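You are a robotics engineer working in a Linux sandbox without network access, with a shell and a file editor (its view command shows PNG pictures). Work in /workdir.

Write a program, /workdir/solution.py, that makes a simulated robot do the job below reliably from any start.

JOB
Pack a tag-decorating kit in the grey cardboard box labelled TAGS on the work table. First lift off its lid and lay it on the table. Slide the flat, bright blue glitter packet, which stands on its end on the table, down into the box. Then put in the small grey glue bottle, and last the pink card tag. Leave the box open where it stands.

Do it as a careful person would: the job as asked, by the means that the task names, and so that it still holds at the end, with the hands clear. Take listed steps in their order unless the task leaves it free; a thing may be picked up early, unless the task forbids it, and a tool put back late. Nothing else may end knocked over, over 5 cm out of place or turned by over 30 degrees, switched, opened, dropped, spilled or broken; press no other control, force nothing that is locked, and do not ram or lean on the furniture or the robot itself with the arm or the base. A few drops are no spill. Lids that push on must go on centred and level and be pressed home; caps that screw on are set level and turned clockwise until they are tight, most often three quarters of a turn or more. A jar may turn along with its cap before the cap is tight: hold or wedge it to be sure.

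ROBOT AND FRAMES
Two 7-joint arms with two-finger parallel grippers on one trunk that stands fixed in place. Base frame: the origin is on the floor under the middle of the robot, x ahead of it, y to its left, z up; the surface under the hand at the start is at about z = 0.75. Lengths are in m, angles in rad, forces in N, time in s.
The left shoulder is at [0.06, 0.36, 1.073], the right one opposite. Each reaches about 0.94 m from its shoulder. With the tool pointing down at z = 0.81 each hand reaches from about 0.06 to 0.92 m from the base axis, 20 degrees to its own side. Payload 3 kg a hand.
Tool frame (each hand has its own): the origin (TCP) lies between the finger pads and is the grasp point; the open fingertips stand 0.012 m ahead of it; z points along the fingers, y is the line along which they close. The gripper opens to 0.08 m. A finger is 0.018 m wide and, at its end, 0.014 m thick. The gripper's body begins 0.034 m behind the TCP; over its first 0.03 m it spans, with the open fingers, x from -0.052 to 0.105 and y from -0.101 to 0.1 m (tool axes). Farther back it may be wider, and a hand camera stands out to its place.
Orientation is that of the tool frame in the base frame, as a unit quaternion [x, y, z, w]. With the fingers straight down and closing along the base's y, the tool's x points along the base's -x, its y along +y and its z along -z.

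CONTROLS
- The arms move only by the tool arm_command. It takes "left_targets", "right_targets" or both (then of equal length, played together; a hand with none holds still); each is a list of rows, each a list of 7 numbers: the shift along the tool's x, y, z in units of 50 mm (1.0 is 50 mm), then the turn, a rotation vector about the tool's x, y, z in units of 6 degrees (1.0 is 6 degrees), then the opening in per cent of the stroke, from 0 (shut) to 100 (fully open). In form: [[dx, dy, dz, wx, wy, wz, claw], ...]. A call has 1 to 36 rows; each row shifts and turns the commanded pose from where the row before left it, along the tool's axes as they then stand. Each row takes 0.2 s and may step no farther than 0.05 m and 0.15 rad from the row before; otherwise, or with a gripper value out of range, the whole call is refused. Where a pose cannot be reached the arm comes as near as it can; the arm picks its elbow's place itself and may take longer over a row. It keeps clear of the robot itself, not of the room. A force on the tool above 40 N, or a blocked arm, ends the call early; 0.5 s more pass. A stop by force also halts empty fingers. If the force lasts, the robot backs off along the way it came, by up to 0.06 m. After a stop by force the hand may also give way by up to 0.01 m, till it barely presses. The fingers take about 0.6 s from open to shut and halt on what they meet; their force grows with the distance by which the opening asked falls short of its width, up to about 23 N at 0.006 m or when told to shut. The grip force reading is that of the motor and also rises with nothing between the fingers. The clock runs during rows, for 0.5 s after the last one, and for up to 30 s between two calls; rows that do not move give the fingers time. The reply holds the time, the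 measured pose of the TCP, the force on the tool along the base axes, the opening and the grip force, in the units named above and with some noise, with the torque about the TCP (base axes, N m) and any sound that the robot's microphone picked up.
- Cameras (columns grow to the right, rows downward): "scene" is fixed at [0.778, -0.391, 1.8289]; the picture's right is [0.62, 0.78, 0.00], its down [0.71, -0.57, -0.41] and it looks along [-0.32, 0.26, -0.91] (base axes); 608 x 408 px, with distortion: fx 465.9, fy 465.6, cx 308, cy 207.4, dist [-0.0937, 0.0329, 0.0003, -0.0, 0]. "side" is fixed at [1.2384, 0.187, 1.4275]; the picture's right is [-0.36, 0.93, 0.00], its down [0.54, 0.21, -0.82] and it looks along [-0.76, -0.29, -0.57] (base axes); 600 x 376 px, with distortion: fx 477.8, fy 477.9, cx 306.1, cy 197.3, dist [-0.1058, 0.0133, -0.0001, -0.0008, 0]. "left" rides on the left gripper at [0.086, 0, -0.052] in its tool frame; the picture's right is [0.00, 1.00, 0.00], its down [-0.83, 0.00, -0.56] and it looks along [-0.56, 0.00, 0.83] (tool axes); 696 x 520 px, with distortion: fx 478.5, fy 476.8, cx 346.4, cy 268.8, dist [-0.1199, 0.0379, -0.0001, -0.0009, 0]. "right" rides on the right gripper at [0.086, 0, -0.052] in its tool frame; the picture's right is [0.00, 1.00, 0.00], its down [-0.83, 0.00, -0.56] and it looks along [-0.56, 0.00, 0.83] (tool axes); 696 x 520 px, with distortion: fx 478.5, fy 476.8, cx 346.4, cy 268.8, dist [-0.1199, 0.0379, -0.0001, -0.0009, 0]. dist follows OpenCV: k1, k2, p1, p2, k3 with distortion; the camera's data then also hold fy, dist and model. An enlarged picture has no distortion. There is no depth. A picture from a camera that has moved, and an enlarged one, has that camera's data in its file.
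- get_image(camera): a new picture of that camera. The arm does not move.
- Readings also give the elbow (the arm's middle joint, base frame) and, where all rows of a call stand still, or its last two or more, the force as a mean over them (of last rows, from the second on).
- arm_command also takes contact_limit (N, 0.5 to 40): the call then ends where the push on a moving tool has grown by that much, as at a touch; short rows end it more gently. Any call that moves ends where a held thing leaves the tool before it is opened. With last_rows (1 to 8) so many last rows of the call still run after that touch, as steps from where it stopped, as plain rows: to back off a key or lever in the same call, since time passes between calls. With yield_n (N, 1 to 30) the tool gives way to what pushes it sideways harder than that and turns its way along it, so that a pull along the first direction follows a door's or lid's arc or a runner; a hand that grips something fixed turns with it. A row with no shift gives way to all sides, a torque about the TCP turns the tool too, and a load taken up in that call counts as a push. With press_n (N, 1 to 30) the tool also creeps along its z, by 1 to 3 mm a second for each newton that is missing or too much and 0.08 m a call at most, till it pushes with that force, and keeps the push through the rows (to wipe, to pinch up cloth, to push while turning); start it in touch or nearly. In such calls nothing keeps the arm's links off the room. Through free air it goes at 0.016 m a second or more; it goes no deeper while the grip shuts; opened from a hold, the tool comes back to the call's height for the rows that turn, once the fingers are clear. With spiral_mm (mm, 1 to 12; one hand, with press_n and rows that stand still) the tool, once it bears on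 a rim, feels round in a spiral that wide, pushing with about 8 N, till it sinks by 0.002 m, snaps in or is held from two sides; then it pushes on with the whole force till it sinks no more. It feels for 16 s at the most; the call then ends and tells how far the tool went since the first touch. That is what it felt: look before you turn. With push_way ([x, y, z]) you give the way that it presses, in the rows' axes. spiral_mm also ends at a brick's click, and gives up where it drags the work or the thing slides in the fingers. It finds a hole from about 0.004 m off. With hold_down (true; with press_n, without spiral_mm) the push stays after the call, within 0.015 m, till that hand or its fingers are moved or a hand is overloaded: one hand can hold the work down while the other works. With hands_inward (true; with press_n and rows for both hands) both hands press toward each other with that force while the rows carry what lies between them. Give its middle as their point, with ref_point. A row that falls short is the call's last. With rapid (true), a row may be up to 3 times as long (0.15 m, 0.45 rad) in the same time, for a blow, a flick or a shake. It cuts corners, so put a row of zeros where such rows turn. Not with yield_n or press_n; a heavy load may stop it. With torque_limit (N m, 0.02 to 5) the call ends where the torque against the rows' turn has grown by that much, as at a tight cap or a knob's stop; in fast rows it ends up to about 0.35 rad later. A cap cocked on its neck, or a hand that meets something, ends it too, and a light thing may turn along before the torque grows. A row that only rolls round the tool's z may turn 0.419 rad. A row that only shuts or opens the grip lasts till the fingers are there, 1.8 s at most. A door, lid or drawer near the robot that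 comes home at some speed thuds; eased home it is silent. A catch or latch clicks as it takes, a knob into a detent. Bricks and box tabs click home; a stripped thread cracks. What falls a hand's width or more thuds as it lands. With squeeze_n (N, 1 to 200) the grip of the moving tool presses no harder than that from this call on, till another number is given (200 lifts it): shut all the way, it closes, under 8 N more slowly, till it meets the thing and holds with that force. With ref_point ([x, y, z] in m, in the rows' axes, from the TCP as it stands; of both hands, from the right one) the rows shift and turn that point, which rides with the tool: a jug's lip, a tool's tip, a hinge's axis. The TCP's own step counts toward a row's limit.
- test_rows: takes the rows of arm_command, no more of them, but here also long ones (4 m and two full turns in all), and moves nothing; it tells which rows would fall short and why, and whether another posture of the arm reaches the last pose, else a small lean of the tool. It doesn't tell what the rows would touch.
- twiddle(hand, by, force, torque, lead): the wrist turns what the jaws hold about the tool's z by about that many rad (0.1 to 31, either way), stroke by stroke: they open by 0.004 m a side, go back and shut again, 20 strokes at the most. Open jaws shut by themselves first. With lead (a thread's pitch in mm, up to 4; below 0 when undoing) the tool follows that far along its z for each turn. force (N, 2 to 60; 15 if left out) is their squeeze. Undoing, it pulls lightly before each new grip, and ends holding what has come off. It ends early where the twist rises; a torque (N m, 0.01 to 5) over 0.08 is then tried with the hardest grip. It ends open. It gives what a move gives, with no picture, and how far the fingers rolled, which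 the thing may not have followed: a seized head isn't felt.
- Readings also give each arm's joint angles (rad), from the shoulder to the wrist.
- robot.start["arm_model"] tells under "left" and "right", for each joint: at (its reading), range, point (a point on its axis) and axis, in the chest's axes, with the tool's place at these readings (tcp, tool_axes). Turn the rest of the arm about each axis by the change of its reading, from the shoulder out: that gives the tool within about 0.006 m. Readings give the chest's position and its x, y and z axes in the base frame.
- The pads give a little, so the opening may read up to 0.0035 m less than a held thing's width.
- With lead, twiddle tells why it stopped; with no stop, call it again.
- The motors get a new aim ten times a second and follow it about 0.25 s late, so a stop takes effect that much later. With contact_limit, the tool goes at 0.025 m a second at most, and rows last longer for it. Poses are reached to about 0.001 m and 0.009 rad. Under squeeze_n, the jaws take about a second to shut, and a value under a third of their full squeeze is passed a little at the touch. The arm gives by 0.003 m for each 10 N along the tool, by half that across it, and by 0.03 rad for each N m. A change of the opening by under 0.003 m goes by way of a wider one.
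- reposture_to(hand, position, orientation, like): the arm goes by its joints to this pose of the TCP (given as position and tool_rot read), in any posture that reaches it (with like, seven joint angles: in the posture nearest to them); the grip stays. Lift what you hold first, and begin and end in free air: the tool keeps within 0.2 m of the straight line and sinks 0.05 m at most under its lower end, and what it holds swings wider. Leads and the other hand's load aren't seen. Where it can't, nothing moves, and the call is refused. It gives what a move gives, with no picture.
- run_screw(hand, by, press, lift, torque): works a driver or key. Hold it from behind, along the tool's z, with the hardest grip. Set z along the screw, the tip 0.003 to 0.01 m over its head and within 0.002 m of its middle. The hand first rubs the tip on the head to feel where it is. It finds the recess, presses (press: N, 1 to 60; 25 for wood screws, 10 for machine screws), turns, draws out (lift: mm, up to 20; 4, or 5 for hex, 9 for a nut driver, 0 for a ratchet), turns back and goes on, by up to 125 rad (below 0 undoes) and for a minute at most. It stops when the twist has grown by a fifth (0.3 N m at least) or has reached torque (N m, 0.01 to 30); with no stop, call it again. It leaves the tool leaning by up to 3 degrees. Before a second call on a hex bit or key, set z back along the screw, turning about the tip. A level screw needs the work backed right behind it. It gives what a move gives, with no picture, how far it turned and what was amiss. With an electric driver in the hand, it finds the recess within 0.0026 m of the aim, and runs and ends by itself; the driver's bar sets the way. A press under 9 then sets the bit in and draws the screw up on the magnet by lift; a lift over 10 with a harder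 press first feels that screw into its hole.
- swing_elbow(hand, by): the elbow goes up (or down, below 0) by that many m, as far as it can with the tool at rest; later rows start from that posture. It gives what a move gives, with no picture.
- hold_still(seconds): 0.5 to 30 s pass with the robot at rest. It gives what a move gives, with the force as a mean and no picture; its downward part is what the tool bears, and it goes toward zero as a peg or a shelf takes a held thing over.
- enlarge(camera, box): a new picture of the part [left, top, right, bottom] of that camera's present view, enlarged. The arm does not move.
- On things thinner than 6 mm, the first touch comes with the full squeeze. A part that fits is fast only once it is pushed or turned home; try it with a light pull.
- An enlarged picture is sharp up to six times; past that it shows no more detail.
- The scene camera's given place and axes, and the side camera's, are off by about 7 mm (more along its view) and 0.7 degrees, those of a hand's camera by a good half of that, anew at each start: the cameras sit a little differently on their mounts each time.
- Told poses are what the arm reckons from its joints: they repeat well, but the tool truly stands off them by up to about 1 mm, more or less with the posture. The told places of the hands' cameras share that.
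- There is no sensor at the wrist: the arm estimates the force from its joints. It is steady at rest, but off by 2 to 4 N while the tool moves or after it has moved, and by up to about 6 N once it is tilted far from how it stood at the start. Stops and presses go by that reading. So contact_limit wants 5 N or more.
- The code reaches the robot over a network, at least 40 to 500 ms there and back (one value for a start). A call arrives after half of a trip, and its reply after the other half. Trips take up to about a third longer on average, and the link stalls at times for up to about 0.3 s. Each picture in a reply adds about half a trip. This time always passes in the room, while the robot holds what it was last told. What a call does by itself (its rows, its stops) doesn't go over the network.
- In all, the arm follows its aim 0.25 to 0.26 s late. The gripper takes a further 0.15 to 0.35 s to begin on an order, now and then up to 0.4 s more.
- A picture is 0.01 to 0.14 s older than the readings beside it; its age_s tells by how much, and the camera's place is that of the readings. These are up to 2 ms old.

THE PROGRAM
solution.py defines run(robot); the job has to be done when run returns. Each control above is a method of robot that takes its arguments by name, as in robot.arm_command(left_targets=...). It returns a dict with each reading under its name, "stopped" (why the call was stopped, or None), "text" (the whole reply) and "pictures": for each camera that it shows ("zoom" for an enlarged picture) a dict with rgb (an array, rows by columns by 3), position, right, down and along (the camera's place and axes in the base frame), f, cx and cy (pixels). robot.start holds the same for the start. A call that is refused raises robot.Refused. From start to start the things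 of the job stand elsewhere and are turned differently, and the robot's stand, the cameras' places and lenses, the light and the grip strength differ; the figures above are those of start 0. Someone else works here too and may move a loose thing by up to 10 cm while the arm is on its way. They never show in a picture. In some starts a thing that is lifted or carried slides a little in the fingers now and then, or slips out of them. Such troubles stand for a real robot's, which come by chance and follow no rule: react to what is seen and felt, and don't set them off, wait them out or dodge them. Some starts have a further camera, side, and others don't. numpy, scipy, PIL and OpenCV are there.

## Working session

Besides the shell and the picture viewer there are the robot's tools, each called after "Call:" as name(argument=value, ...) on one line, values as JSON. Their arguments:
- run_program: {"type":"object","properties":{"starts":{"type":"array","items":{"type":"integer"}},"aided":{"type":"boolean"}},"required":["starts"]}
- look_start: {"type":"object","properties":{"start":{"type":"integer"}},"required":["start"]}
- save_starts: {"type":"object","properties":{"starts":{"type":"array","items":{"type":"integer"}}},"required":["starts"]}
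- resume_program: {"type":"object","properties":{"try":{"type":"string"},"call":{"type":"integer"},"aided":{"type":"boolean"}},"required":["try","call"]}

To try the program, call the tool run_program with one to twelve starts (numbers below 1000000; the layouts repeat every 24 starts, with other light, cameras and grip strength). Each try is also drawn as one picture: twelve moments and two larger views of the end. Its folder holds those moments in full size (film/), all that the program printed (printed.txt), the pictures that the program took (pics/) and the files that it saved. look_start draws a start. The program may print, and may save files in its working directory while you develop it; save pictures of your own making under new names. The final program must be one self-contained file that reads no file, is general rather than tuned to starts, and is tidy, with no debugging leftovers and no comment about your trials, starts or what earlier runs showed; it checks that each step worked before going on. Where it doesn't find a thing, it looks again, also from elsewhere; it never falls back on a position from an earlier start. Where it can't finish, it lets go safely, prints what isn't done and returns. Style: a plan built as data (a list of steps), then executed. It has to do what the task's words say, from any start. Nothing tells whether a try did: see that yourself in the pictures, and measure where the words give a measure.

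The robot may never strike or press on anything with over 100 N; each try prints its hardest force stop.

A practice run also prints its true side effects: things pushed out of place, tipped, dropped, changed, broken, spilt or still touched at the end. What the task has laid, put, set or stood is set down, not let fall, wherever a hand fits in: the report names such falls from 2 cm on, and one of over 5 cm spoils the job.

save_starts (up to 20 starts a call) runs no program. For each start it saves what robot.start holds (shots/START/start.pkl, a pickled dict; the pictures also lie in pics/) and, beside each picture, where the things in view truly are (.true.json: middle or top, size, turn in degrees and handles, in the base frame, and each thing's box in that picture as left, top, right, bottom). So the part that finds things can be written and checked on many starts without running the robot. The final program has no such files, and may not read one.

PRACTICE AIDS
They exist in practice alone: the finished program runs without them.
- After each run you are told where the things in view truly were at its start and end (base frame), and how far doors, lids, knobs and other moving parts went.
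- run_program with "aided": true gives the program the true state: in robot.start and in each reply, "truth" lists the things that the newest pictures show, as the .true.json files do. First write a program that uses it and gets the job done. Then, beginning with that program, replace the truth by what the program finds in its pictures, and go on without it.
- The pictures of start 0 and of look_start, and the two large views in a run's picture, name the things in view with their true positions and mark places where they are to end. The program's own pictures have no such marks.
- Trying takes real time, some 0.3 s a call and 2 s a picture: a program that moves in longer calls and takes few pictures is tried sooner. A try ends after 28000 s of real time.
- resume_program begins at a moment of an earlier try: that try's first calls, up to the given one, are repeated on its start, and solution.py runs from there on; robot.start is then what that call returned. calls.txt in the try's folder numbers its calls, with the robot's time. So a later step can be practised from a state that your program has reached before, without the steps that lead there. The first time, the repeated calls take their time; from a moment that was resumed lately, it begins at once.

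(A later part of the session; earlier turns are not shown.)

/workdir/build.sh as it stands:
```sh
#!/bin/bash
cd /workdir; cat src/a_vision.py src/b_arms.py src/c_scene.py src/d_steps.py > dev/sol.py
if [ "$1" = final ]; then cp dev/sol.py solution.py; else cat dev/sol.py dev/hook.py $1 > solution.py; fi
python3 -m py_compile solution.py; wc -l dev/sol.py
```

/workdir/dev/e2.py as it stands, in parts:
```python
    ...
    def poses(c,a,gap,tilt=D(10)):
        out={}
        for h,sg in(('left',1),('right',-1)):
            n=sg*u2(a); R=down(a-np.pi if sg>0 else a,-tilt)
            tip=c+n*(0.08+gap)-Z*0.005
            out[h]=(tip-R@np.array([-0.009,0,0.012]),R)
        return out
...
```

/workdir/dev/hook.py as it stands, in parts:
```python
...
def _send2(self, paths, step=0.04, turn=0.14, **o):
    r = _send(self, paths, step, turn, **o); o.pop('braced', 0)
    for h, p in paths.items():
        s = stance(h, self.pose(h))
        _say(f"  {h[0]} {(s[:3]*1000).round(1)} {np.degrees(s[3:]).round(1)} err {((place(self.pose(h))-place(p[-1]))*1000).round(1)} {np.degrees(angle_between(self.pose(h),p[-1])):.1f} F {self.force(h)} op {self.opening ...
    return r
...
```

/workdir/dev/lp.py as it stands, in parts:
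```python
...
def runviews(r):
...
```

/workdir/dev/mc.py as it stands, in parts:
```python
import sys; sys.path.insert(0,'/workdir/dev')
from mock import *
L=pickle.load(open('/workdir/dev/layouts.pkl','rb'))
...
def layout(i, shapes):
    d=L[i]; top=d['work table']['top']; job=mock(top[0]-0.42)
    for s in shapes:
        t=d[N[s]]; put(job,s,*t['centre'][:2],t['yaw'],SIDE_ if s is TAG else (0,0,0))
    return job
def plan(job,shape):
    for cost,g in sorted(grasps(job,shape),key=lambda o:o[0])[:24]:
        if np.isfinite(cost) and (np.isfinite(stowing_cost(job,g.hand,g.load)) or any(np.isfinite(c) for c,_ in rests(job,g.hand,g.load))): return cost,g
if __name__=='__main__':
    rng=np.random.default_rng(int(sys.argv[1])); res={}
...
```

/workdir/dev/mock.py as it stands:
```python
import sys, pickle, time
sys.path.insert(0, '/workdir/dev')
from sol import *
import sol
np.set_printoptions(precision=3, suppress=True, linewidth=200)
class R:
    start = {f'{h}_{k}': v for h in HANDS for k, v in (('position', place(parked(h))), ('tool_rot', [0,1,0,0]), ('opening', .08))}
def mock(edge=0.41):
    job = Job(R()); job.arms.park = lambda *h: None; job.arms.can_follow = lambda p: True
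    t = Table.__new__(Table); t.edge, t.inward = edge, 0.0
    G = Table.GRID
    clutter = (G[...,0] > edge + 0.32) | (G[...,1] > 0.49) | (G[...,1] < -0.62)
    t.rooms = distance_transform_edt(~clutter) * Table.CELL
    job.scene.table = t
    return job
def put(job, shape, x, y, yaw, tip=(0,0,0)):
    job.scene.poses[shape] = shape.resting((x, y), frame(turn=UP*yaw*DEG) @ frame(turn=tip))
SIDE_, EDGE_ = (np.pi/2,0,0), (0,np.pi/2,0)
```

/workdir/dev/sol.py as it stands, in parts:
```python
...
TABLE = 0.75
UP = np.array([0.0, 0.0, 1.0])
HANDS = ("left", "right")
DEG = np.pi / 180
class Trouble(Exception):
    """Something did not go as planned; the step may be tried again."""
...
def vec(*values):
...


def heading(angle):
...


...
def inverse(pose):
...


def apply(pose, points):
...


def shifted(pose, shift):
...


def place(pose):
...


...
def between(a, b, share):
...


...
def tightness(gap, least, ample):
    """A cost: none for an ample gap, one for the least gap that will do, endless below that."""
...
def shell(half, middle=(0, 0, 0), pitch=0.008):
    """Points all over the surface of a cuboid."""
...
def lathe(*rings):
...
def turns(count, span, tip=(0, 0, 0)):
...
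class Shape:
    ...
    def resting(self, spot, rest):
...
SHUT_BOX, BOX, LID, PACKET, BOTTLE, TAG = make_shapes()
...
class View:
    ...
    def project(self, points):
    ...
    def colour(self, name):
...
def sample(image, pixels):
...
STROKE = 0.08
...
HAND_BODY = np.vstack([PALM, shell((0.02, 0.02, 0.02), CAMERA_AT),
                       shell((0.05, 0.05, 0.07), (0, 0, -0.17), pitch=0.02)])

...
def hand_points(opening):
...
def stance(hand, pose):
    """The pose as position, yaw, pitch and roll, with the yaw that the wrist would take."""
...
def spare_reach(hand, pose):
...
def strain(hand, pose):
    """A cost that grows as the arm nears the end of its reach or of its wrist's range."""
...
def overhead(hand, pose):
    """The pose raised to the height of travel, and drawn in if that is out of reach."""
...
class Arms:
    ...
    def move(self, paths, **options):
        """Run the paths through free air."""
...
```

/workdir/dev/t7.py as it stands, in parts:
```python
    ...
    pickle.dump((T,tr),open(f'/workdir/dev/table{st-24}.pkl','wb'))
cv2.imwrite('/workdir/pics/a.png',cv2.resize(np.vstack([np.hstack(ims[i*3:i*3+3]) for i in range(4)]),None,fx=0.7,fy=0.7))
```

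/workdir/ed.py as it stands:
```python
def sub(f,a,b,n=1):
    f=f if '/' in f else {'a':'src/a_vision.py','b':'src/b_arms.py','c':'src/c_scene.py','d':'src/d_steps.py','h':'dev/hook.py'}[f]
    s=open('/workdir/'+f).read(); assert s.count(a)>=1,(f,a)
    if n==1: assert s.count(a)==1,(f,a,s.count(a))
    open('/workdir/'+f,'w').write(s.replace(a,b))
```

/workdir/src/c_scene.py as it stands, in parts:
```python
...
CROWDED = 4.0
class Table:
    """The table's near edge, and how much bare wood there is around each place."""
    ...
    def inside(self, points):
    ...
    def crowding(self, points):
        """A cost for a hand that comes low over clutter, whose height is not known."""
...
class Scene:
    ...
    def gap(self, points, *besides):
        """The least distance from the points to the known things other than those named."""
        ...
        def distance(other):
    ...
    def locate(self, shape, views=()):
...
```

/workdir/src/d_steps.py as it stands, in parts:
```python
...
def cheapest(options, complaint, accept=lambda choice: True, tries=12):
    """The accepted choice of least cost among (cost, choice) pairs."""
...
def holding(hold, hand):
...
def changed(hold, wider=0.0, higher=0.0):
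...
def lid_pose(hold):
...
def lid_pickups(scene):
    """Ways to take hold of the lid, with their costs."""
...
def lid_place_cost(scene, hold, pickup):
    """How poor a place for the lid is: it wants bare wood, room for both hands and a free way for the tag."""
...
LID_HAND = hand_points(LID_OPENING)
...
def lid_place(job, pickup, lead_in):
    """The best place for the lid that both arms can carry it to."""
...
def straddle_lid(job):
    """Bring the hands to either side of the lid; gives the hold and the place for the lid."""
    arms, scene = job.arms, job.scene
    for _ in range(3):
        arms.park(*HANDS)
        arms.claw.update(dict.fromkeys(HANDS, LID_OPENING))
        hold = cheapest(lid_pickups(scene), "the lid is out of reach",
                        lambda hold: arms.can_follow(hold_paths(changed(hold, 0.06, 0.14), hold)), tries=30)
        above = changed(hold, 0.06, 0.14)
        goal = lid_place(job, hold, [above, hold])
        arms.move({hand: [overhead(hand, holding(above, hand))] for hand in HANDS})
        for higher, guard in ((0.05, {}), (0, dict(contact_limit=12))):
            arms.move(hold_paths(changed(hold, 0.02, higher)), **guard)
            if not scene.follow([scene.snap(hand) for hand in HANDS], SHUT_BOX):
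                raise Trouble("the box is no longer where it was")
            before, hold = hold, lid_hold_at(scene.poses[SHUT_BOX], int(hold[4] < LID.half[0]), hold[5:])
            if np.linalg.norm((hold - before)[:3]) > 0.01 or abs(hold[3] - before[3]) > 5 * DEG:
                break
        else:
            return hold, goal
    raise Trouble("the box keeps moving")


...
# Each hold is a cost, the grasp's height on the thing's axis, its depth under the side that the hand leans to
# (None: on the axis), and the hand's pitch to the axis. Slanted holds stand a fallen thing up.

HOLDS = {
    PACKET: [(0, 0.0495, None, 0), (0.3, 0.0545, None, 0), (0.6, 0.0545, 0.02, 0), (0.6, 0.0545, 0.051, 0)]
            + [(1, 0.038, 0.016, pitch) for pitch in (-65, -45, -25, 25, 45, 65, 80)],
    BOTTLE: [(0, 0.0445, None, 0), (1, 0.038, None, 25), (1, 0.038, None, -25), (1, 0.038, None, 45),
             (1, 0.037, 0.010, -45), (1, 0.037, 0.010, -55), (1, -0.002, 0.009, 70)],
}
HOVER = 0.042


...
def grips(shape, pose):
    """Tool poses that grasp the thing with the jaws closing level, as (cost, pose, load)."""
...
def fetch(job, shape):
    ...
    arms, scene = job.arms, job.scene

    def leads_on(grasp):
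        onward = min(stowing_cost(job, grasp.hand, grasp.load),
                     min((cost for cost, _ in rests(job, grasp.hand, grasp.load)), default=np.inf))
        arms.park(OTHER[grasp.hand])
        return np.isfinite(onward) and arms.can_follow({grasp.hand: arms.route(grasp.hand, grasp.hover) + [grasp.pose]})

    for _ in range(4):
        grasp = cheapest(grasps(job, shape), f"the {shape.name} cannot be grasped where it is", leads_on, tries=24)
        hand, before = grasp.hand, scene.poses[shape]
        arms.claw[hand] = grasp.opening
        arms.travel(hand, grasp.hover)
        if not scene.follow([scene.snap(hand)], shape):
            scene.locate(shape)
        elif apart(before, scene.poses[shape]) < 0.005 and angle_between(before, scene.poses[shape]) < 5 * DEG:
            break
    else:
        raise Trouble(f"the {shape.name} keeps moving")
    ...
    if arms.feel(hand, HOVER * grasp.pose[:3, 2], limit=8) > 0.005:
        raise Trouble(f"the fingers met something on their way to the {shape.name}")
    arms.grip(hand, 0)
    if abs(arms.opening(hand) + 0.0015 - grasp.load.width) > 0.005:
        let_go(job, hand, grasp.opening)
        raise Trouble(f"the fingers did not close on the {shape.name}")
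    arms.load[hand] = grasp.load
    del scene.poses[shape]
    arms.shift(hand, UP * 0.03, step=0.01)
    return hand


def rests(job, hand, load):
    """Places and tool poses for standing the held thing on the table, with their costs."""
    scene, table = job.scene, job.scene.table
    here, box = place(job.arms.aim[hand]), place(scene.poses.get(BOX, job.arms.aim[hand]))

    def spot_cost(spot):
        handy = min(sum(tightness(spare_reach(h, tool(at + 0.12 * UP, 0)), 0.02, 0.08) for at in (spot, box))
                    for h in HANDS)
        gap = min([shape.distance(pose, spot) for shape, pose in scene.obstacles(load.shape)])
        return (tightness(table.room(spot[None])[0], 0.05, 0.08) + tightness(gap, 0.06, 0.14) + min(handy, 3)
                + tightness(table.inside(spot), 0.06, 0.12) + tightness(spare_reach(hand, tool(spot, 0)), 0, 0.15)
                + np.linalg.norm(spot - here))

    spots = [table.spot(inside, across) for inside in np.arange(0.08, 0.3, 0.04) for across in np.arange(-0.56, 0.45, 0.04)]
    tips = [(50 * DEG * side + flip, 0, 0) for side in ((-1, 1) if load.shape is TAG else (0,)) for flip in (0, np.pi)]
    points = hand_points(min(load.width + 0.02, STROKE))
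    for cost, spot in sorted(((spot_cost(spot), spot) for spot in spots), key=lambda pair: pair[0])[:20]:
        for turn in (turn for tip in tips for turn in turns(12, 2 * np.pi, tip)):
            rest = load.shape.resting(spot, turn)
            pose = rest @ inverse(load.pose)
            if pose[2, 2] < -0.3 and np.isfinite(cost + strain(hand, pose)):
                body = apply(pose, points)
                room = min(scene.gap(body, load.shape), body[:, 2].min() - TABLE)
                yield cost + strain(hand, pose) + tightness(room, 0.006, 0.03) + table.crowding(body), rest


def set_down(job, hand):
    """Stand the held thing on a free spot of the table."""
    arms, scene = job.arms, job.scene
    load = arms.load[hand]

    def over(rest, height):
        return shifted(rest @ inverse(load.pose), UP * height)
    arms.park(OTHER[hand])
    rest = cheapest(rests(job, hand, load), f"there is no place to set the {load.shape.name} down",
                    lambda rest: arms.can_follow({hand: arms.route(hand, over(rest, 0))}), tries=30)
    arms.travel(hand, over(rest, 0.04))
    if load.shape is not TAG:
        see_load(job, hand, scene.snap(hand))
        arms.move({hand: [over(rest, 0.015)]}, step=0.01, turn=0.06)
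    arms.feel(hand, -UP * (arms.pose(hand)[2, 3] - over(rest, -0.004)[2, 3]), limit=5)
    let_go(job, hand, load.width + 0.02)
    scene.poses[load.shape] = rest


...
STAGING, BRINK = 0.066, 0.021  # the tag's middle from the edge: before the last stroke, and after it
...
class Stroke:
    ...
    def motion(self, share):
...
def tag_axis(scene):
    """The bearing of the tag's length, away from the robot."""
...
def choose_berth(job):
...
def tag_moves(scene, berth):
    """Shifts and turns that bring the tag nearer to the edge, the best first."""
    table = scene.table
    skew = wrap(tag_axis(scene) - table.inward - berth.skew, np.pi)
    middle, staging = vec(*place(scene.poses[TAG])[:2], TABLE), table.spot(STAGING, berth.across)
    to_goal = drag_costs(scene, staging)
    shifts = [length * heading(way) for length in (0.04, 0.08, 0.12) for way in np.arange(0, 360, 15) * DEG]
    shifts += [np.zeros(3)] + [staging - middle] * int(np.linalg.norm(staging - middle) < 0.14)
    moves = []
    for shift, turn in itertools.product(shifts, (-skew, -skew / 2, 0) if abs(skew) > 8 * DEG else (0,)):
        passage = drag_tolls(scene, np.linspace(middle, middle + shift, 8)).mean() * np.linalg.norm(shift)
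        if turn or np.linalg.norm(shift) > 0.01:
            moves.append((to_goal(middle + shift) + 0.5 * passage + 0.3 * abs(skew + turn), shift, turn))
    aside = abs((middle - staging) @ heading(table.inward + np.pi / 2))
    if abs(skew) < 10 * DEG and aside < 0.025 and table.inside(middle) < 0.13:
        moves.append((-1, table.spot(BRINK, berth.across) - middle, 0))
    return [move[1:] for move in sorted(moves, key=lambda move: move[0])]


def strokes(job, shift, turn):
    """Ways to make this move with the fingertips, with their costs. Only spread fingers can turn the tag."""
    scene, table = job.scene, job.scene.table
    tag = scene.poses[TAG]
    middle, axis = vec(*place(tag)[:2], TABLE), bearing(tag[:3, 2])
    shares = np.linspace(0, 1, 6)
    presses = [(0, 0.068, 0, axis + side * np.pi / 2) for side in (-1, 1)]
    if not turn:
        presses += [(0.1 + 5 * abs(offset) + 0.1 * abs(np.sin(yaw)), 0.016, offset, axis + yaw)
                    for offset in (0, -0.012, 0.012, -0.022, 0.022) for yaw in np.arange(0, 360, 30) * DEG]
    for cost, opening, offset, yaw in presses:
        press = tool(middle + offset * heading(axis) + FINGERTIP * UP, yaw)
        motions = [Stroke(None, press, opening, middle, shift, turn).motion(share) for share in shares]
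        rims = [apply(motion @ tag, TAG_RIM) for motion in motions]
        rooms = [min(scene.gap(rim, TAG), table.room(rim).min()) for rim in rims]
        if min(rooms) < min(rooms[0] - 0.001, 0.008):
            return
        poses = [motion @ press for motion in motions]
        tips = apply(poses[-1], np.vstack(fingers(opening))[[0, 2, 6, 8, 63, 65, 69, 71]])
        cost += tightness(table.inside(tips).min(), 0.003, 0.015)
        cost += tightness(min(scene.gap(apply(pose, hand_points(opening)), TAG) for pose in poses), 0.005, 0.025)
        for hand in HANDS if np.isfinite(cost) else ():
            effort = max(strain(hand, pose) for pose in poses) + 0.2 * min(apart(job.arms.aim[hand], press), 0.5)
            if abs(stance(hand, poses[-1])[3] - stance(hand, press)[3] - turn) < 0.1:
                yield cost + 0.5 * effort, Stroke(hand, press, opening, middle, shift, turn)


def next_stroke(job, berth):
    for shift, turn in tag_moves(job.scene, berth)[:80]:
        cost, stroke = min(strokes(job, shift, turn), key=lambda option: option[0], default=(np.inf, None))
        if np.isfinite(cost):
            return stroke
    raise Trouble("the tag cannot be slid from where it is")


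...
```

```bash
cd /workdir && cat > /tmp/t1.py <<'E'
import sys; sys.path.insert(0,'/workdir/dev')
from mc import *
for i,x,y in ((19,.435,.252),(7,.557,.141),(1,.678,.151)):
  for yaw in range(0,360,30):
    job=layout(i,(BOX,TAG)); put(job,BOTTLE,x,y,yaw,SIDE_); pose=job.scene.poses[BOTTLE]
    ok=plan(job,BOTTLE)
    if ok: continue
    print(i,yaw)
    for cost,grip,load in grips(BOTTLE,pose):
        low=(apply(grip,hand_points(0.04))[:,2].min()-TABLE).round(4)
        if low>0: print('  ',np.degrees(stance('right',grip)[3:]).round(),'body',BOTTLE.distance(pose, apply(grip, HAND_BODY)).min().round(4),'low',low,[(round(float(strain(h,grip)),1),round(float(spare_reach(h,grip)),3),float(round(min((c for c,_ in rests(job,h,load)),default=np.inf),1))) for h in HANDS], round(job.scene.gap(apply(grip,hand_points(.04)),BOTTLE,TAG),3))
E
python3 /tmp/t1.py | head -50
```

```text
19 0
   [ 90. -20.  -0.] body 0.012 low 0.0041 [(inf, 0.378, inf), (0.0, 0.128, inf)] 0.029
   [270.  45.   0.] body 0.023 low 0.0021 [(0.0, 0.304, 0.6), (inf, 0.187, 0.5)] 0.0
   [270.  35.   0.] body 0.0228 low 0.0021 [(0.0, 0.329, 1.3), (inf, 0.18, 1.2)] 0.0
19 30
   [120. -20.  -0.] body 0.012 low 0.0041 [(inf, 0.351, inf), (0.0, 0.107, inf)] 0.051
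   [-60.  45.   0.] body 0.023 low 0.0021 [(0.0, 0.239, 0.6), (inf, 0.132, 0.5)] 0.0
   [-60.  35.   0.] body 0.0228 low 0.0021 [(0.0, 0.272, 1.3), (inf, 0.13, 1.2)] 0.0
19 210
   [-60. -20.  -0.] body 0.012 low 0.0041 [(0.0, 0.432, inf), (inf, 0.046, inf)] 0.093
   [120.  45.   0.] body 0.023 low 0.0021 [(inf, 0.459, 0.6), (inf, -0.034, 0.5)] 0.127
   [120.  35.   0.] body 0.0228 low 0.0021 [(inf, 0.46, 1.3), (inf, -0.01, 1.2)] 0.115
19 330
   [ 60. -20.  -0.] body 0.012 low 0.0041 [(0.8, 0.407, inf), (0.0, 0.136, inf)] 0.035
   [240.  45.   0.] body 0.023 low 0.0021 [(0.0, 0.386, 0.6), (0.9, 0.198, 0.5)] 0.0
   [240.  35.   0.] body 0.0228 low 0.0021 [(0.0, 0.398, 1.3), (0.9, 0.195, 1.2)] 0.0
1 30
   [120. -20.  -0.] body 0.012 low 0.0041 [(inf, 0.092, inf), (inf, 0.005, inf)] 0.183
   [-60.  45.   0.] body 0.023 low 0.0021 [(inf, -0.018, 0.8), (inf, -0.001, 0.5)] 0.13
   [-60.  35.   0.] body 0.0228 low 0.0021 [(inf, 0.014, 1.4), (inf, 0.004, 1.2)] 0.137
1 60
   [150. -20.  -0.] body 0.012 low 0.0041 [(1.0, 0.077, inf), (inf, -0.029, inf)] 0.181
   [-30.  45.   0.] body 0.023 low 0.0021 [(inf, -0.057, 0.8), (inf, -0.093, 0.5)] 0.179
   [-30.  35.   0.] body 0.0228 low 0.0021 [(inf, -0.019, 1.4), (inf, -0.073, 1.2)] 0.179
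1 90
   [180. -20.  -0.] body 0.012 low 0.0041 [(0.6, 0.079, inf), (inf, -0.057, inf)] 0.191
   [-0. 45.  0.] body 0.023 low 0.0021 [(inf, -0.052, 0.8), (inf, -0.168, 0.5)] 0.212
   [-0. 35.  0.] body 0.0228 low 0.0021 [(inf, -0.014, 1.4), (inf, -0.136, 1.2)] 0.208
1 120
   [210. -20.  -0.] body 0.012 low 0.0041 [(0.2, 0.098, inf), (inf, -0.072, inf)] 0.212
   [30. 45.  0.] body 0.023 low 0.0021 [(inf, -0.003, 0.8), (inf, -0.207, 0.5)] 0.263
   [30. 35.  0.] body 0.0228 low 0.0021 [(0.9, 0.027, 1.4), (inf, -0.169, 1.2)] 0.256
1 210
   [-60. -20.  -0.] body 0.012 low 0.0041 [(0.0, 0.186, inf), (inf, -0.017, inf)] 0.219
   [120.  45.   0.] body 0.023 low 0.0021 [(inf, 0.235, 0.8), (inf, -0.06, 0.5)] 0.269
   [120.  35.   0.] body 0.0228 low 0.0021 [(inf, 0.229, 1.4), (inf, -0.046, 1.2)] 0.257
```

```bash
cd /workdir && cat > /tmp/e4.py <<'E'
import sys; sys.path.insert(0,'/workdir')
from ed import sub
sub('d','''Slanted holds stand a fallen thing up.
''','''Slanted holds stand a fallen thing up; the
# last ones only lay it where that can be done.
''')
sub('d','''for pitch in (-65, -45, -25, 25, 45, 65, 80)],''','''for pitch in (-65, -45, -25, 25, 45, 65)]
            + [(4, height, 0.012, pitch) for height in (0, 0.035) for pitch in (-90, 90)],''')
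sub('d','''(1, 0.037, 0.010, -55), (1, -0.002, 0.009, 70)],''','''(1, 0.037, 0.010, -55), (1, 0.002, 0.009, 68)]
            + [(4, height, 0.01, pitch) for height in (-0.033, -0.008, 0.035) for pitch in (-110, -90, -70, 90)],''')
s=open('/workdir/src/d_steps.py').read()
a=s.index('    tips = [(50 * DEG * side'); b=s.index('def set_down(')
s=s[:a]+'''    points = hand_points(min(load.width + 0.02, STROKE))
    for cost, spot in sorted(((spot_cost(spot), spot) for spot in spots), key=lambda pair: pair[0])[:20]:
        for turn in (turn for tip in TIPS[load.shape] for turn in turns(12, 2 * np.pi, vec(*tip, 0) * DEG)):
            rest = load.shape.resting(spot, turn)
            pose = rest @ inverse(load.pose)
            level = load.shape is TAG or abs(pose[2, 1]) < 0.1
            if level and pose[2, 2] < -0.3 and np.isfinite(cost + strain(hand, pose)):
                body = apply(pose, points)
                room = tightness(min(scene.gap(body, load.shape), body[:, 2].min() - TABLE), 0.001, 0.03)
                lying = (abs(rest[2, 2]) < 0.1) * (6 + 2 * rest[0, 2])  # its top end had best point to the robot
                yield cost + strain(hand, pose) + room + lying + table.crowding(body), rest


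'''+s[b:]
s=s.replace('''HOVER = 0.042
''','''TIPS = {  # how each thing may be set down, in degrees about its x and y axes
    PACKET: [(0, 0), (180, 0), (90, 0), (-90, 0), (0, 90), (0, -90)],
    BOTTLE: [(0, 0), (0, 90), (0, -90)],
    TAG: [(50, 0), (-50, 0), (130, 0), (-130, 0)],
}
HOVER = 0.042
''').replace('"""Places and tool poses for standing the held thing on the table, with their costs."""','"""Poses in which the held thing can be set on the table, with their costs."""')
s=s.replace('''    for _ in range(3):
        job.scene.locate(shape)
        hand = fetch''','''    for _ in range(4):
        job.scene.locate(shape)
        hand = fetch''')
open('/workdir/src/d_steps.py','w').write(s)
E
python3 /tmp/e4.py && ./build.sh && (time python3 dev/mc.py 1 96) 2>&1 | tail -25
```

```text
1644 dev/sol.py
1 flat near [ 0.488 -0.272] 0.013
6 flat near [ 0.556 -0.214] 0.006
1 edge near [ 0.498 -0.3  ] 0.018
6 edge near [ 0.541 -0.232] 0.028
8 bottle near [0.565 0.072] 0.022
12 flat near [ 0.573 -0.341] 0.018
flat {'floor': 11, 'near': 3, 'ok': 82}
edge {'floor': 13, 'near': 2, 'ok': 81}
bottle {'floor': 9, 'near': 1, 'ok': 86}

real	0m18.077s
user	0m17.951s
sys	0m0.190s
```

```bash
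cd /workdir && grep -E "c1(49|5[0-6])\]" runs/020_start69/log.txt | cut -c1-260; grep -E "c(9[4-9]|100)\]" runs/020_start87/log.txt | cut -c1-200; sed -n 150,156p runs/020_start69/calls.txt; ls runs/020_start69/film
```

```text
[ 316.3 c149]   r [ 651.1 -399.8  919.5] [59.8 69.9  0.1] err [ 0.1  0.2 -0.5] 0.1 F [-1.8  3.4  2.6] op 0.0714   
[ 318.8 c150]   r [ 650.8 -399.8  880.5] [59.8 70.   0.2] err [-0.2  0.2 -0. ] 0.1 F [-3.   3.2  1.4] op 0.0714 {'contact_limit': 12}  
[ 318.8 c151] load glitter packet True m0.84 s0.31 in hand [-34.4   0.   12.5] lean [70. -0.] world [ 650.8 -399.8  843.9] TRUE [ 652. -398.  848.] 152.0 tilt 1
[ 320.6 c152]   r [ 652.7 -399.4  863.3] [58.3 69.4  1.5] err [1.7 0.6 6.2] 0.8 F [-2.6  3.7  2.1] op 0.0713   
[ 321.8 c153]   r [ 656.3 -397.4  863.4] [57.1 68.9  3. ] err [ 3.6  2.  25.3] 1.4 F [-2.6  3.5  1.6] op 0.0713 {'contact_limit': 5} stopped in row 1 (right hand): the arm was blocked (forearm  [0.17, -0.09, 0.3]
[ 323.3 c154]   r [ 656.6 -397.8  863.3] [57.7 68.9  2.4] err [ 0.3 -0.4 -0.1] 0.2 F [-3.1  3.2  2.4] op 0.08   
[ 325.8 c155]   r [ 687.6 -342.   885.4] [58.4 69.1  1.7] err [-1.1 -1.2 -3.2] 0.5 F [-3.1  3.1  2.8] op 0.08   
[ 325.8 c155] < set_down  cpu 0.3
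[ 330.7 c156]   r [ 647.3 -398.9  999.7] [-4.  20.2  0. ] err [1.1 0.8 0.5] 0.2 F [-1.2  1.1  0.6] op 0.08   
[ 234.8 c94]   l [ 476.8 -159.7  919.5] [-179.5   70.    -0.4] err [-0.2  0.3 -0.5] 0.2 F [1.4 0.7 1. ] op 0.0707   
[ 237.4 c95]   l [ 476.8 -159.8  880.3] [-179.5   70.    -0.4] err [-0.2  0.2 -0.2] 0.2 F [0.5 1.5 1.1] op 0.0707 {'contact_limit': 12}  
[ 237.4 c96] load glitter packet True m0.85 s0.33 in hand [-31.2  -0.   11.4] lean [-70.   0.] world [ 476.8 -159.9  847.1] TRUE [ 477. -162.  843.] 90.0 tilt 1
[ 239.8 c97]   l [ 477.3 -159.4  853. ] [-179.9   70.    -0.4] err [ 0.3  0.6 -0.7] 0.2 F [-0.8  1.9  2.1] op 0.0707   
[ 241.6 c98]   l [ 477.4 -159.5  843.5] [-179.8   70.    -0.3] err [0.3 0.4 8.3] 0.1 F [-0.4  1.4  1.6] op 0.0707 {'contact_limit': 5} stopped in row 1 (left hand): the force on the tool changed  [0.0
[ 243.3 c99]   l [ 477.4 -159.4  843.5] [-179.8   70.    -0.3] err [0.  0.1 0. ] 0.0 F [-0.4  0.6  1.1] op 0.0799   
[ 246.0 c100]   l [ 411.3 -159.1  867.4] [-180.1   70.    -0.1] err [-0.3  0.3  0. ] 0.1 F [1.1 0.9 2.7] op 0.0799   
[ 246.0 c100] < set_down  cpu 0.2
150 318.8 s arm_command
151 319.0 s get_image
152 320.6 s arm_command
153 321.8 s arm_command
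154 323.3 s arm_command
155 325.8 s arm_command
156 330.7 s arm_command
00_0s.png
01_20s.png
02_53s.png
03_77s.png
04_104s.png
05_124s.png
06_159s.png
07_194s.png
08_244s.png
09_296s.png
10_372s.png
11_439s.png
```

```bash
cd /workdir && cat > /tmp/e5.py <<'E'
import sys; sys.path.insert(0,'/workdir')
from ed import sub
sub('b','''                       shell((0.05, 0.05, 0.07), (0, 0, -0.17), pitch=0.02)])''','''                       shell((0.05, 0.05, 0.03), (0, 0, -0.13), pitch=0.02), lathe((0.09, -0.17), (0.1, -0.22))])''')
sub('d','''+ [(1, 0.038, 0.016, pitch) for pitch in (-65, -45, -25, 25, 45, 65)]''','''+ [(1 + (abs(pitch) > 50), 0.038, 0.016, pitch) for pitch in (-65, -45, -25, 25, 45, 65)]''')
sub('d','(1, 0.037, 0.010, -55), (1, 0.002, 0.009, 68)]','(1.3, 0.037, 0.01, -55), (2, 0.002, 0.009, 68)]')
sub('d','(1, 0.037, 0.010, -45)','(1, 0.037, 0.01, -45)')
sub('d','''                room = tightness(min(scene.gap(body, load.shape), body[:, 2].min() - TABLE), 0.001, 0.03)
                lying = (abs(rest[2, 2]) < 0.1) * (6 + 2 * rest[0, 2])  # its top end had best point to the robot
                yield cost + strain(hand, pose) + room + lying + table.crowding(body), rest
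''','''                room = (tightness(scene.gap(body, load.shape), 0.01, 0.06) + table.crowding(body)
                        + tightness(body[:, 2].min() - TABLE, 0.001, 0.01))
                lying = (abs(rest[2, 2]) < 0.1) * (8 + 2 * rest[0, 2])  # its top end had best point to the robot
                yield cost + strain(hand, pose) - pose[0, 2] + room + lying, rest
''')
sub('d','''    arms.shift(hand, UP * 0.03, step=0.01)
    return hand
''','''    lift(job, hand)
    return hand


def lift(job, hand):
    """Raise the held thing, drawing it in from the table's edge as far as its neighbours allow."""
    arms, scene, load = job.arms, job.scene, job.arms.load[hand]
    start = shifted(arms.aim[hand], UP * 0.03)
    inward = max(0.14 - scene.table.inside(place(start)), 0) * heading(scene.table.inward)
    body = np.vstack([hand_points(load.width), apply(load.pose, shell(load.shape.half))])
    for share in (1, 0.5, 0):
        top = overhead(hand, shifted(start, share * inward))
        if all(scene.gap(apply(between(start, top, part), body)) > 0.02 for part in np.linspace(0.2, 1, 6)):
            break
    arms.move({hand: [start]}, step=0.01)
    arms.move({hand: [top]}, step=0.03)
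''')
sub('d','''    """Shifts and turns that bring the tag nearer to the edge, the best first."""''','''    """Shifts and turns of the tag, each with how much nearer to the berth it leads, the best first."""''')
sub('d','''    moves = []
    for shift, turn in itertools.product(shifts,''','''    now, moves = to_goal(middle) + 0.3 * abs(skew), []
    for shift, turn in itertools.product(shifts,''')
sub('d','moves.append((to_goal(middle + shift) + 0.5 * passage + 0.3 * abs(skew + turn), shift, turn))','moves.append((now - to_goal(middle + shift) - 0.5 * passage - 0.3 * abs(skew + turn), shift, turn))')
sub('d','moves.append((-1, table.spot(BRINK','moves.append((np.inf, table.spot(BRINK')
sub('d','return [move[1:] for move in sorted(moves, key=lambda move: move[0])]','return sorted(moves, key=lambda move: -move[0])')
sub('d','''        cost += tightness(min(scene.gap(apply(pose, hand_points(opening)), TAG) for pose in poses), 0.005, 0.025)
''','''        swept = np.vstack([apply(pose, hand_points(opening)) for pose in poses])
        cost += tightness(scene.gap(swept, TAG), 0.005, 0.025) + table.crowding(swept)
''')
sub('d','''    for shift, turn in tag_moves(job.scene, berth)[:80]:
        cost, stroke = min(strokes(job, shift, turn), key=lambda option: option[0], default=(np.inf, None))
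        if np.isfinite(cost):
            return stroke
    raise Trouble("the tag cannot be slid from where it is")
''','''    """The stroke that gains most; the hand goes over clutter only if nothing else gains at all."""
    crowded = []
    for gain, shift, turn in tag_moves(job.scene, berth):
        if crowded and gain < 0.01:
            break
        cost, stroke = min(strokes(job, shift, turn), key=lambda option: option[0], default=(np.inf, None))
        if cost < CROWDED:
            return stroke
        if np.isfinite(cost):
            crowded.append((-gain, stroke))
    return cheapest(crowded, "the tag cannot be slid from where it is")
''')
sub('d','moves.append((np.inf, table.spot(BRINK','moves.append((now + 1, table.spot(BRINK')
sub('h',"(r or '')[:60]","(r or '')[:100].replace('the force on the tool changed by as much as was asked', 'touch').split('; the comm')[0]")
E
python3 /tmp/e5.py && ./build.sh && (time python3 dev/mc.py 1 96) 2>&1 | tail -15
cat > dev/all24.py <<'E'
import sys; sys.path.insert(0,'/workdir/dev')
from mc import *
room=cv2.imread('/workdir/runs/020_start69/room.jpg',0)/2500.
from scipy.ndimage import shift as ndshift
def real(i,shapes):
    job=layout(i,shapes); top=L[i]['work table']['top']
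    r=ndshift(room,((top[0]-0.83)/Table.CELL,(top[1]+0.1)/Table.CELL),order=1,mode='nearest'); job.scene.table.rooms=np.where(r<0.002,0,r); return job,top
if __name__=='__main__':
  for i in range(24):
    job,top=real(i,(BOX,PACKET,BOTTLE,TAG)); sc=job.scene; sc.poses[SHUT_BOX]=sc.poses.pop(BOX)
    c,pick=min(lid_pickups(sc),key=lambda o:o[0]); goal=lid_place(job,pick,[])
    cr=[sc.table.crowding(apply(holding(changed(goal,.012),h),LID_HAND)) for h in HANDS]
    s=f"{i:2d} pick {c:.1f} goal {(goal[:2]*1000).round()} {np.degrees(goal[3]):.0f} cost {lid_place_cost(sc,goal,pick):.1f} crowd {np.round(cr,1)}"
    sc.poses={BOX:sc.poses[SHUT_BOX],TAG:sc.poses[TAG],LID:lid_pose(goal)}
    b=choose_berth(job); t=time.process_time(); s+=f" berth {b.hand[0]} {b.across:.2f}:"
    for k in range(12):
        if sc.table.inside(place(sc.poses[TAG]))<BRINK+.005 and abs(tag_axis(sc)-b.skew)<10*DEG: break
        try: st=next_stroke(job,b)
        except Trouble as e: s+=str(e); break
        s+=f" {st.hand[0]}{'T' if st.turn else 's'}{'!' if sc.table.crowding(apply(st.press,hand_points(st.opening)))>1 else ''}"
        sc.poses[TAG]=st.motion(1)@sc.poses[TAG]; job.arms.aim[st.hand]=st.press
    print(s,f'cpu {time.process_time()-t:.1f}',flush=True)
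E
python3 dev/all24.py
```

```text
1666 dev/sol.py
1 flat near [ 0.488 -0.272] 0.013
6 flat near [ 0.556 -0.214] 0.006
1 edge near [ 0.498 -0.3  ] 0.018
6 edge near [ 0.541 -0.232] 0.028
8 bottle near [0.565 0.072] 0.022
12 flat near [ 0.573 -0.341] 0.018
flat {'ok': 82, 'floor': 11, 'near': 3}
edge {'ok': 81, 'floor': 13, 'near': 2}
bottle {'ok': 86, 'floor': 9, 'near': 1}

real	0m19.780s
user	0m19.440s
sys	0m0.243s
 0 pick 0.6 goal [480. 280.] 60 cost 0.2 crowd [0. 0.] berth r 0.05: rs lT ls cpu 0.7
 1 pick 0.6 goal [530.  80.] 135 cost 1.7 crowd [0. 0.] berth r 0.30: ls lT ls cpu 0.8
 2 pick 0.6 goal [530. 280.] 60 cost 0.3 crowd [0. 0.] berth r 0.05: rT ls cpu 0.2
 3 pick 0.8 goal [510. 320.] 90 cost 0.4 crowd [0. 0.] berth r 0.10: rs rs cpu 0.4
 4 pick 1.4 goal [530. 320.] 90 cost 0.6 crowd [0. 0.] berth r 0.10: lT ls cpu 0.2
 5 pick 1.1 goal [550. 360.] 75 cost 1.6 crowd [4. 0.] berth r 0.10: rT rs ls cpu 0.4
 6 pick 1.0 goal [630. 220.] 75 cost 8.9 crowd [4. 0.] berth r 0.10: ls lT ls cpu 0.5
 7 pick 0.6 goal [ 720. -100.] 90 cost 18.4 crowd [4. 4.] berth r 0.10: lT ls ls cpu 0.4
 8 pick 0.6 goal [ 580. -320.] 105 cost 0.0 crowd [0. 0.] berth r 0.15: lT ls cpu 0.2
 9 pick 1.1 goal [540. 240.] 90 cost 0.2 crowd [0. 0.] berth r 0.05: lT ls cpu 0.2
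10 pick 0.6 goal [480. 340.] 60 cost 0.4 crowd [0. 0.] berth r 0.10: rT rs cpu 0.2
11 pick 1.4 goal [530. -60.] 150 cost 0.3 crowd [0. 0.] berth r 0.15: lT ls cpu 0.2
12 pick 1.2 goal [550. 300.] 90 cost 0.3 crowd [0. 0.] berth r 0.05: lT ls cpu 0.2
13 pick 1.7 goal [560. -40.] 90 cost 0.2 crowd [0. 0.] berth r 0.15: lT! ls ls cpu 3.2
14 pick 1.1 goal [ 510. -360.] 150 cost 3.3 crowd [0. 0.] berth r 0.15: lT ls cpu 0.2
15 pick 0.6 goal [540. 260.] 90 cost 0.7 crowd [0. 0.] berth r 0.10: rT rs rs cpu 0.3
16 pick 0.6 goal [490. 360.] 90 cost 1.1 crowd [0. 0.] berth r 0.10: ls lT ls ls cpu 0.7
17 pick 0.9 goal [590. 100.] 90 cost 0.7 crowd [0. 0.] berth r 0.30: lT ls ls cpu 0.3
18 pick 0.6 goal [510. 320.] 90 cost 0.4 crowd [0. 0.] berth r 0.00: rs cpu 0.1
19 pick 0.6 goal [540. 300.] 90 cost 2.2 crowd [0. 0.] berth r 0.30: ls ls cpu 0.3
20 pick 0.6 goal [460. 320.] 90 cost 0.0 crowd [0. 0.] berth r 0.10: rT rs cpu 0.2
21 pick 0.6 goal [490. 360.] 90 cost 8.9 crowd [4. 0.] berth r 0.10: ls ls ls cpu 0.5
22 pick 1.4 goal [600. 120.] 135 cost 0.3 crowd [0. 0.] berth r 0.30: lT ls cpu 0.2
23 pick 0.6 goal [530. 240.] 105 cost 0.1 crowd [0. 0.] berth r 0.05: ls cpu 0.1
```

```bash
cd /workdir && cat dev/lp.py; cat > /tmp/t2.py <<'E'
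import sys; sys.path.insert(0,'/workdir/dev')
from lp import *
import sol
from sol import *
rows=[]
for run in ('020_start69','020_start78'):
    vs=runviews(run)
    vs=[v for k,v in sorted(vs.items()) if k<=30] if isinstance(vs,dict) else vs[:16]
    G=Table.GRID; S=[];W=[]
    for v in vs:
        px=v.project(G); w=sample(v.open,px)>0.99; c=np.log(sample(v.rgb,px)+8); wood=(sample(v.colour('wood'),px)>0.5)&w
        if wood.sum()<500: continue
        c=c-np.median(c[wood],0); S.append(c); W.append(w)
    S=np.array(S);W=np.array(W)[...,None]; n=W.sum(0); mean=(S*W).sum(0)/np.maximum(n,1); sd=np.sqrt((((S-mean)**2)*W).sum(0).mean(-1)/np.maximum(n[...,0]-1,1))
    rows.append(np.hstack([np.clip(np.exp(mean)*[110,80,55],0,255)[...,::-1],np.repeat(np.clip(sd*500,0,255)[...,None],3,2),np.repeat(n*25,3,2).clip(0,255)]))
cv2.imwrite('/workdir/pics/a.png',np.vstack(rows).astype('u1'))
E
python3 /tmp/t2.py
```

```text
import sys,json,glob,re,cv2,numpy as np
sys.path.insert(0,'/workdir/dev'); import sol; from sol import *
np.set_printoptions(precision=1,suppress=True,linewidth=200)
def pic(f):
    d=json.load(open(f[:-4]+'.json')); d['rgb']=cv2.imread(f)[:,:,::-1].copy(); return d
def runviews(r):
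    cams={h:Camera() for h in HANDS}; fs=[f for f in sorted(glob.glob(f'/workdir/runs/{r}/pics/*.png')) if '/000_' not in f]
    V=[View(pic(f),cams[f[:-4].split('_')[-1]]) for f in fs]
    for v,f in zip(V,fs): v.name=f.split('/')[-1][:-4]
    for h in HANDS: learn_cast(cams[h],[v for v in V[:4] if v.camera is cams[h]])
    l=[l for l in open(f'/workdir/runs/{r}/log.txt') if '] edge ' in l]
    if l:
        for h,m in zip(HANDS,re.findall(r'array\(\[(.*?)\]\)',l[0])): cams[h].mount=np.array(m.split(','),float)/1000
    return V,camsTraceback (most recent call last):
  File "/tmp/t2.py", line 11, in <module>
    px=v.project(G); w=sample(v.open,px)>0.99; c=np.log(sample(v.rgb,px)+8); wood=(sample(v.colour('wood'),px)>0.5)&w
       ^^^^^^^^^
AttributeError: 'list' object has no attribute 'project'
```

View /workdir/pics/a.png

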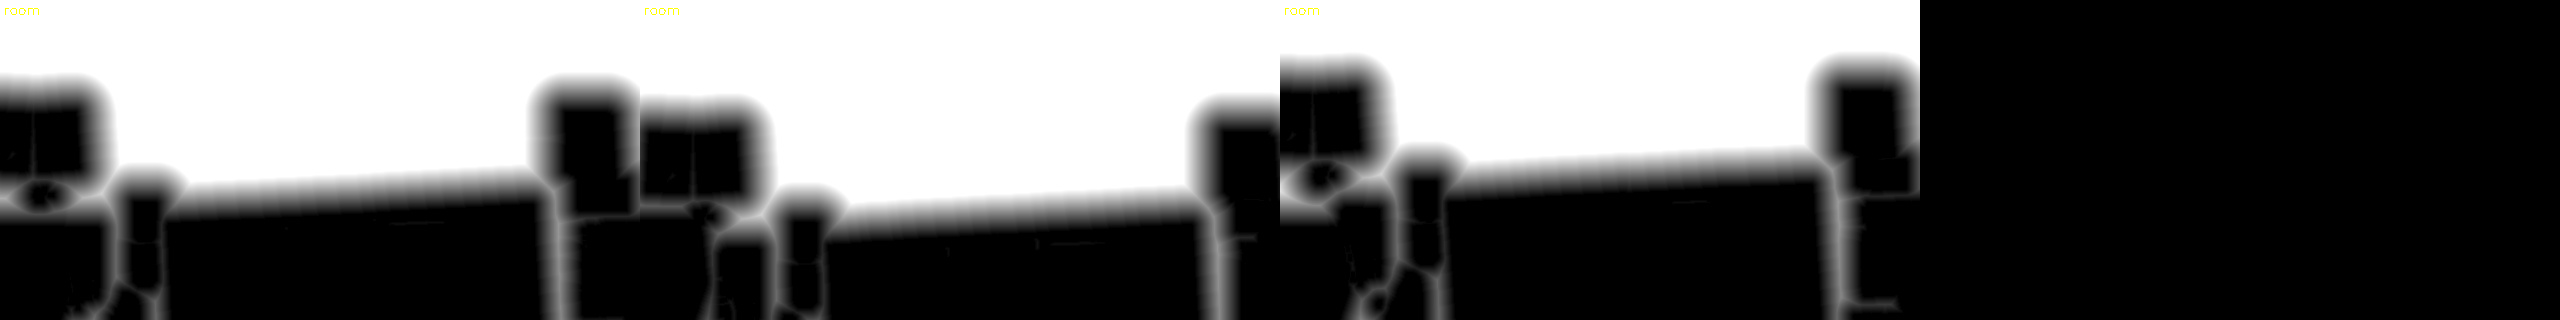

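```bash
cd /workdir && sed -i 's/vs=runviews(run)/vs=runviews(run)[0]/; s/    vs=\[v for k.*/    vs=[v for v in vs if int(v.name[:3])<=31]/' /tmp/t2.py && python3 /tmp/t2.py
```

```text
(no output)
```

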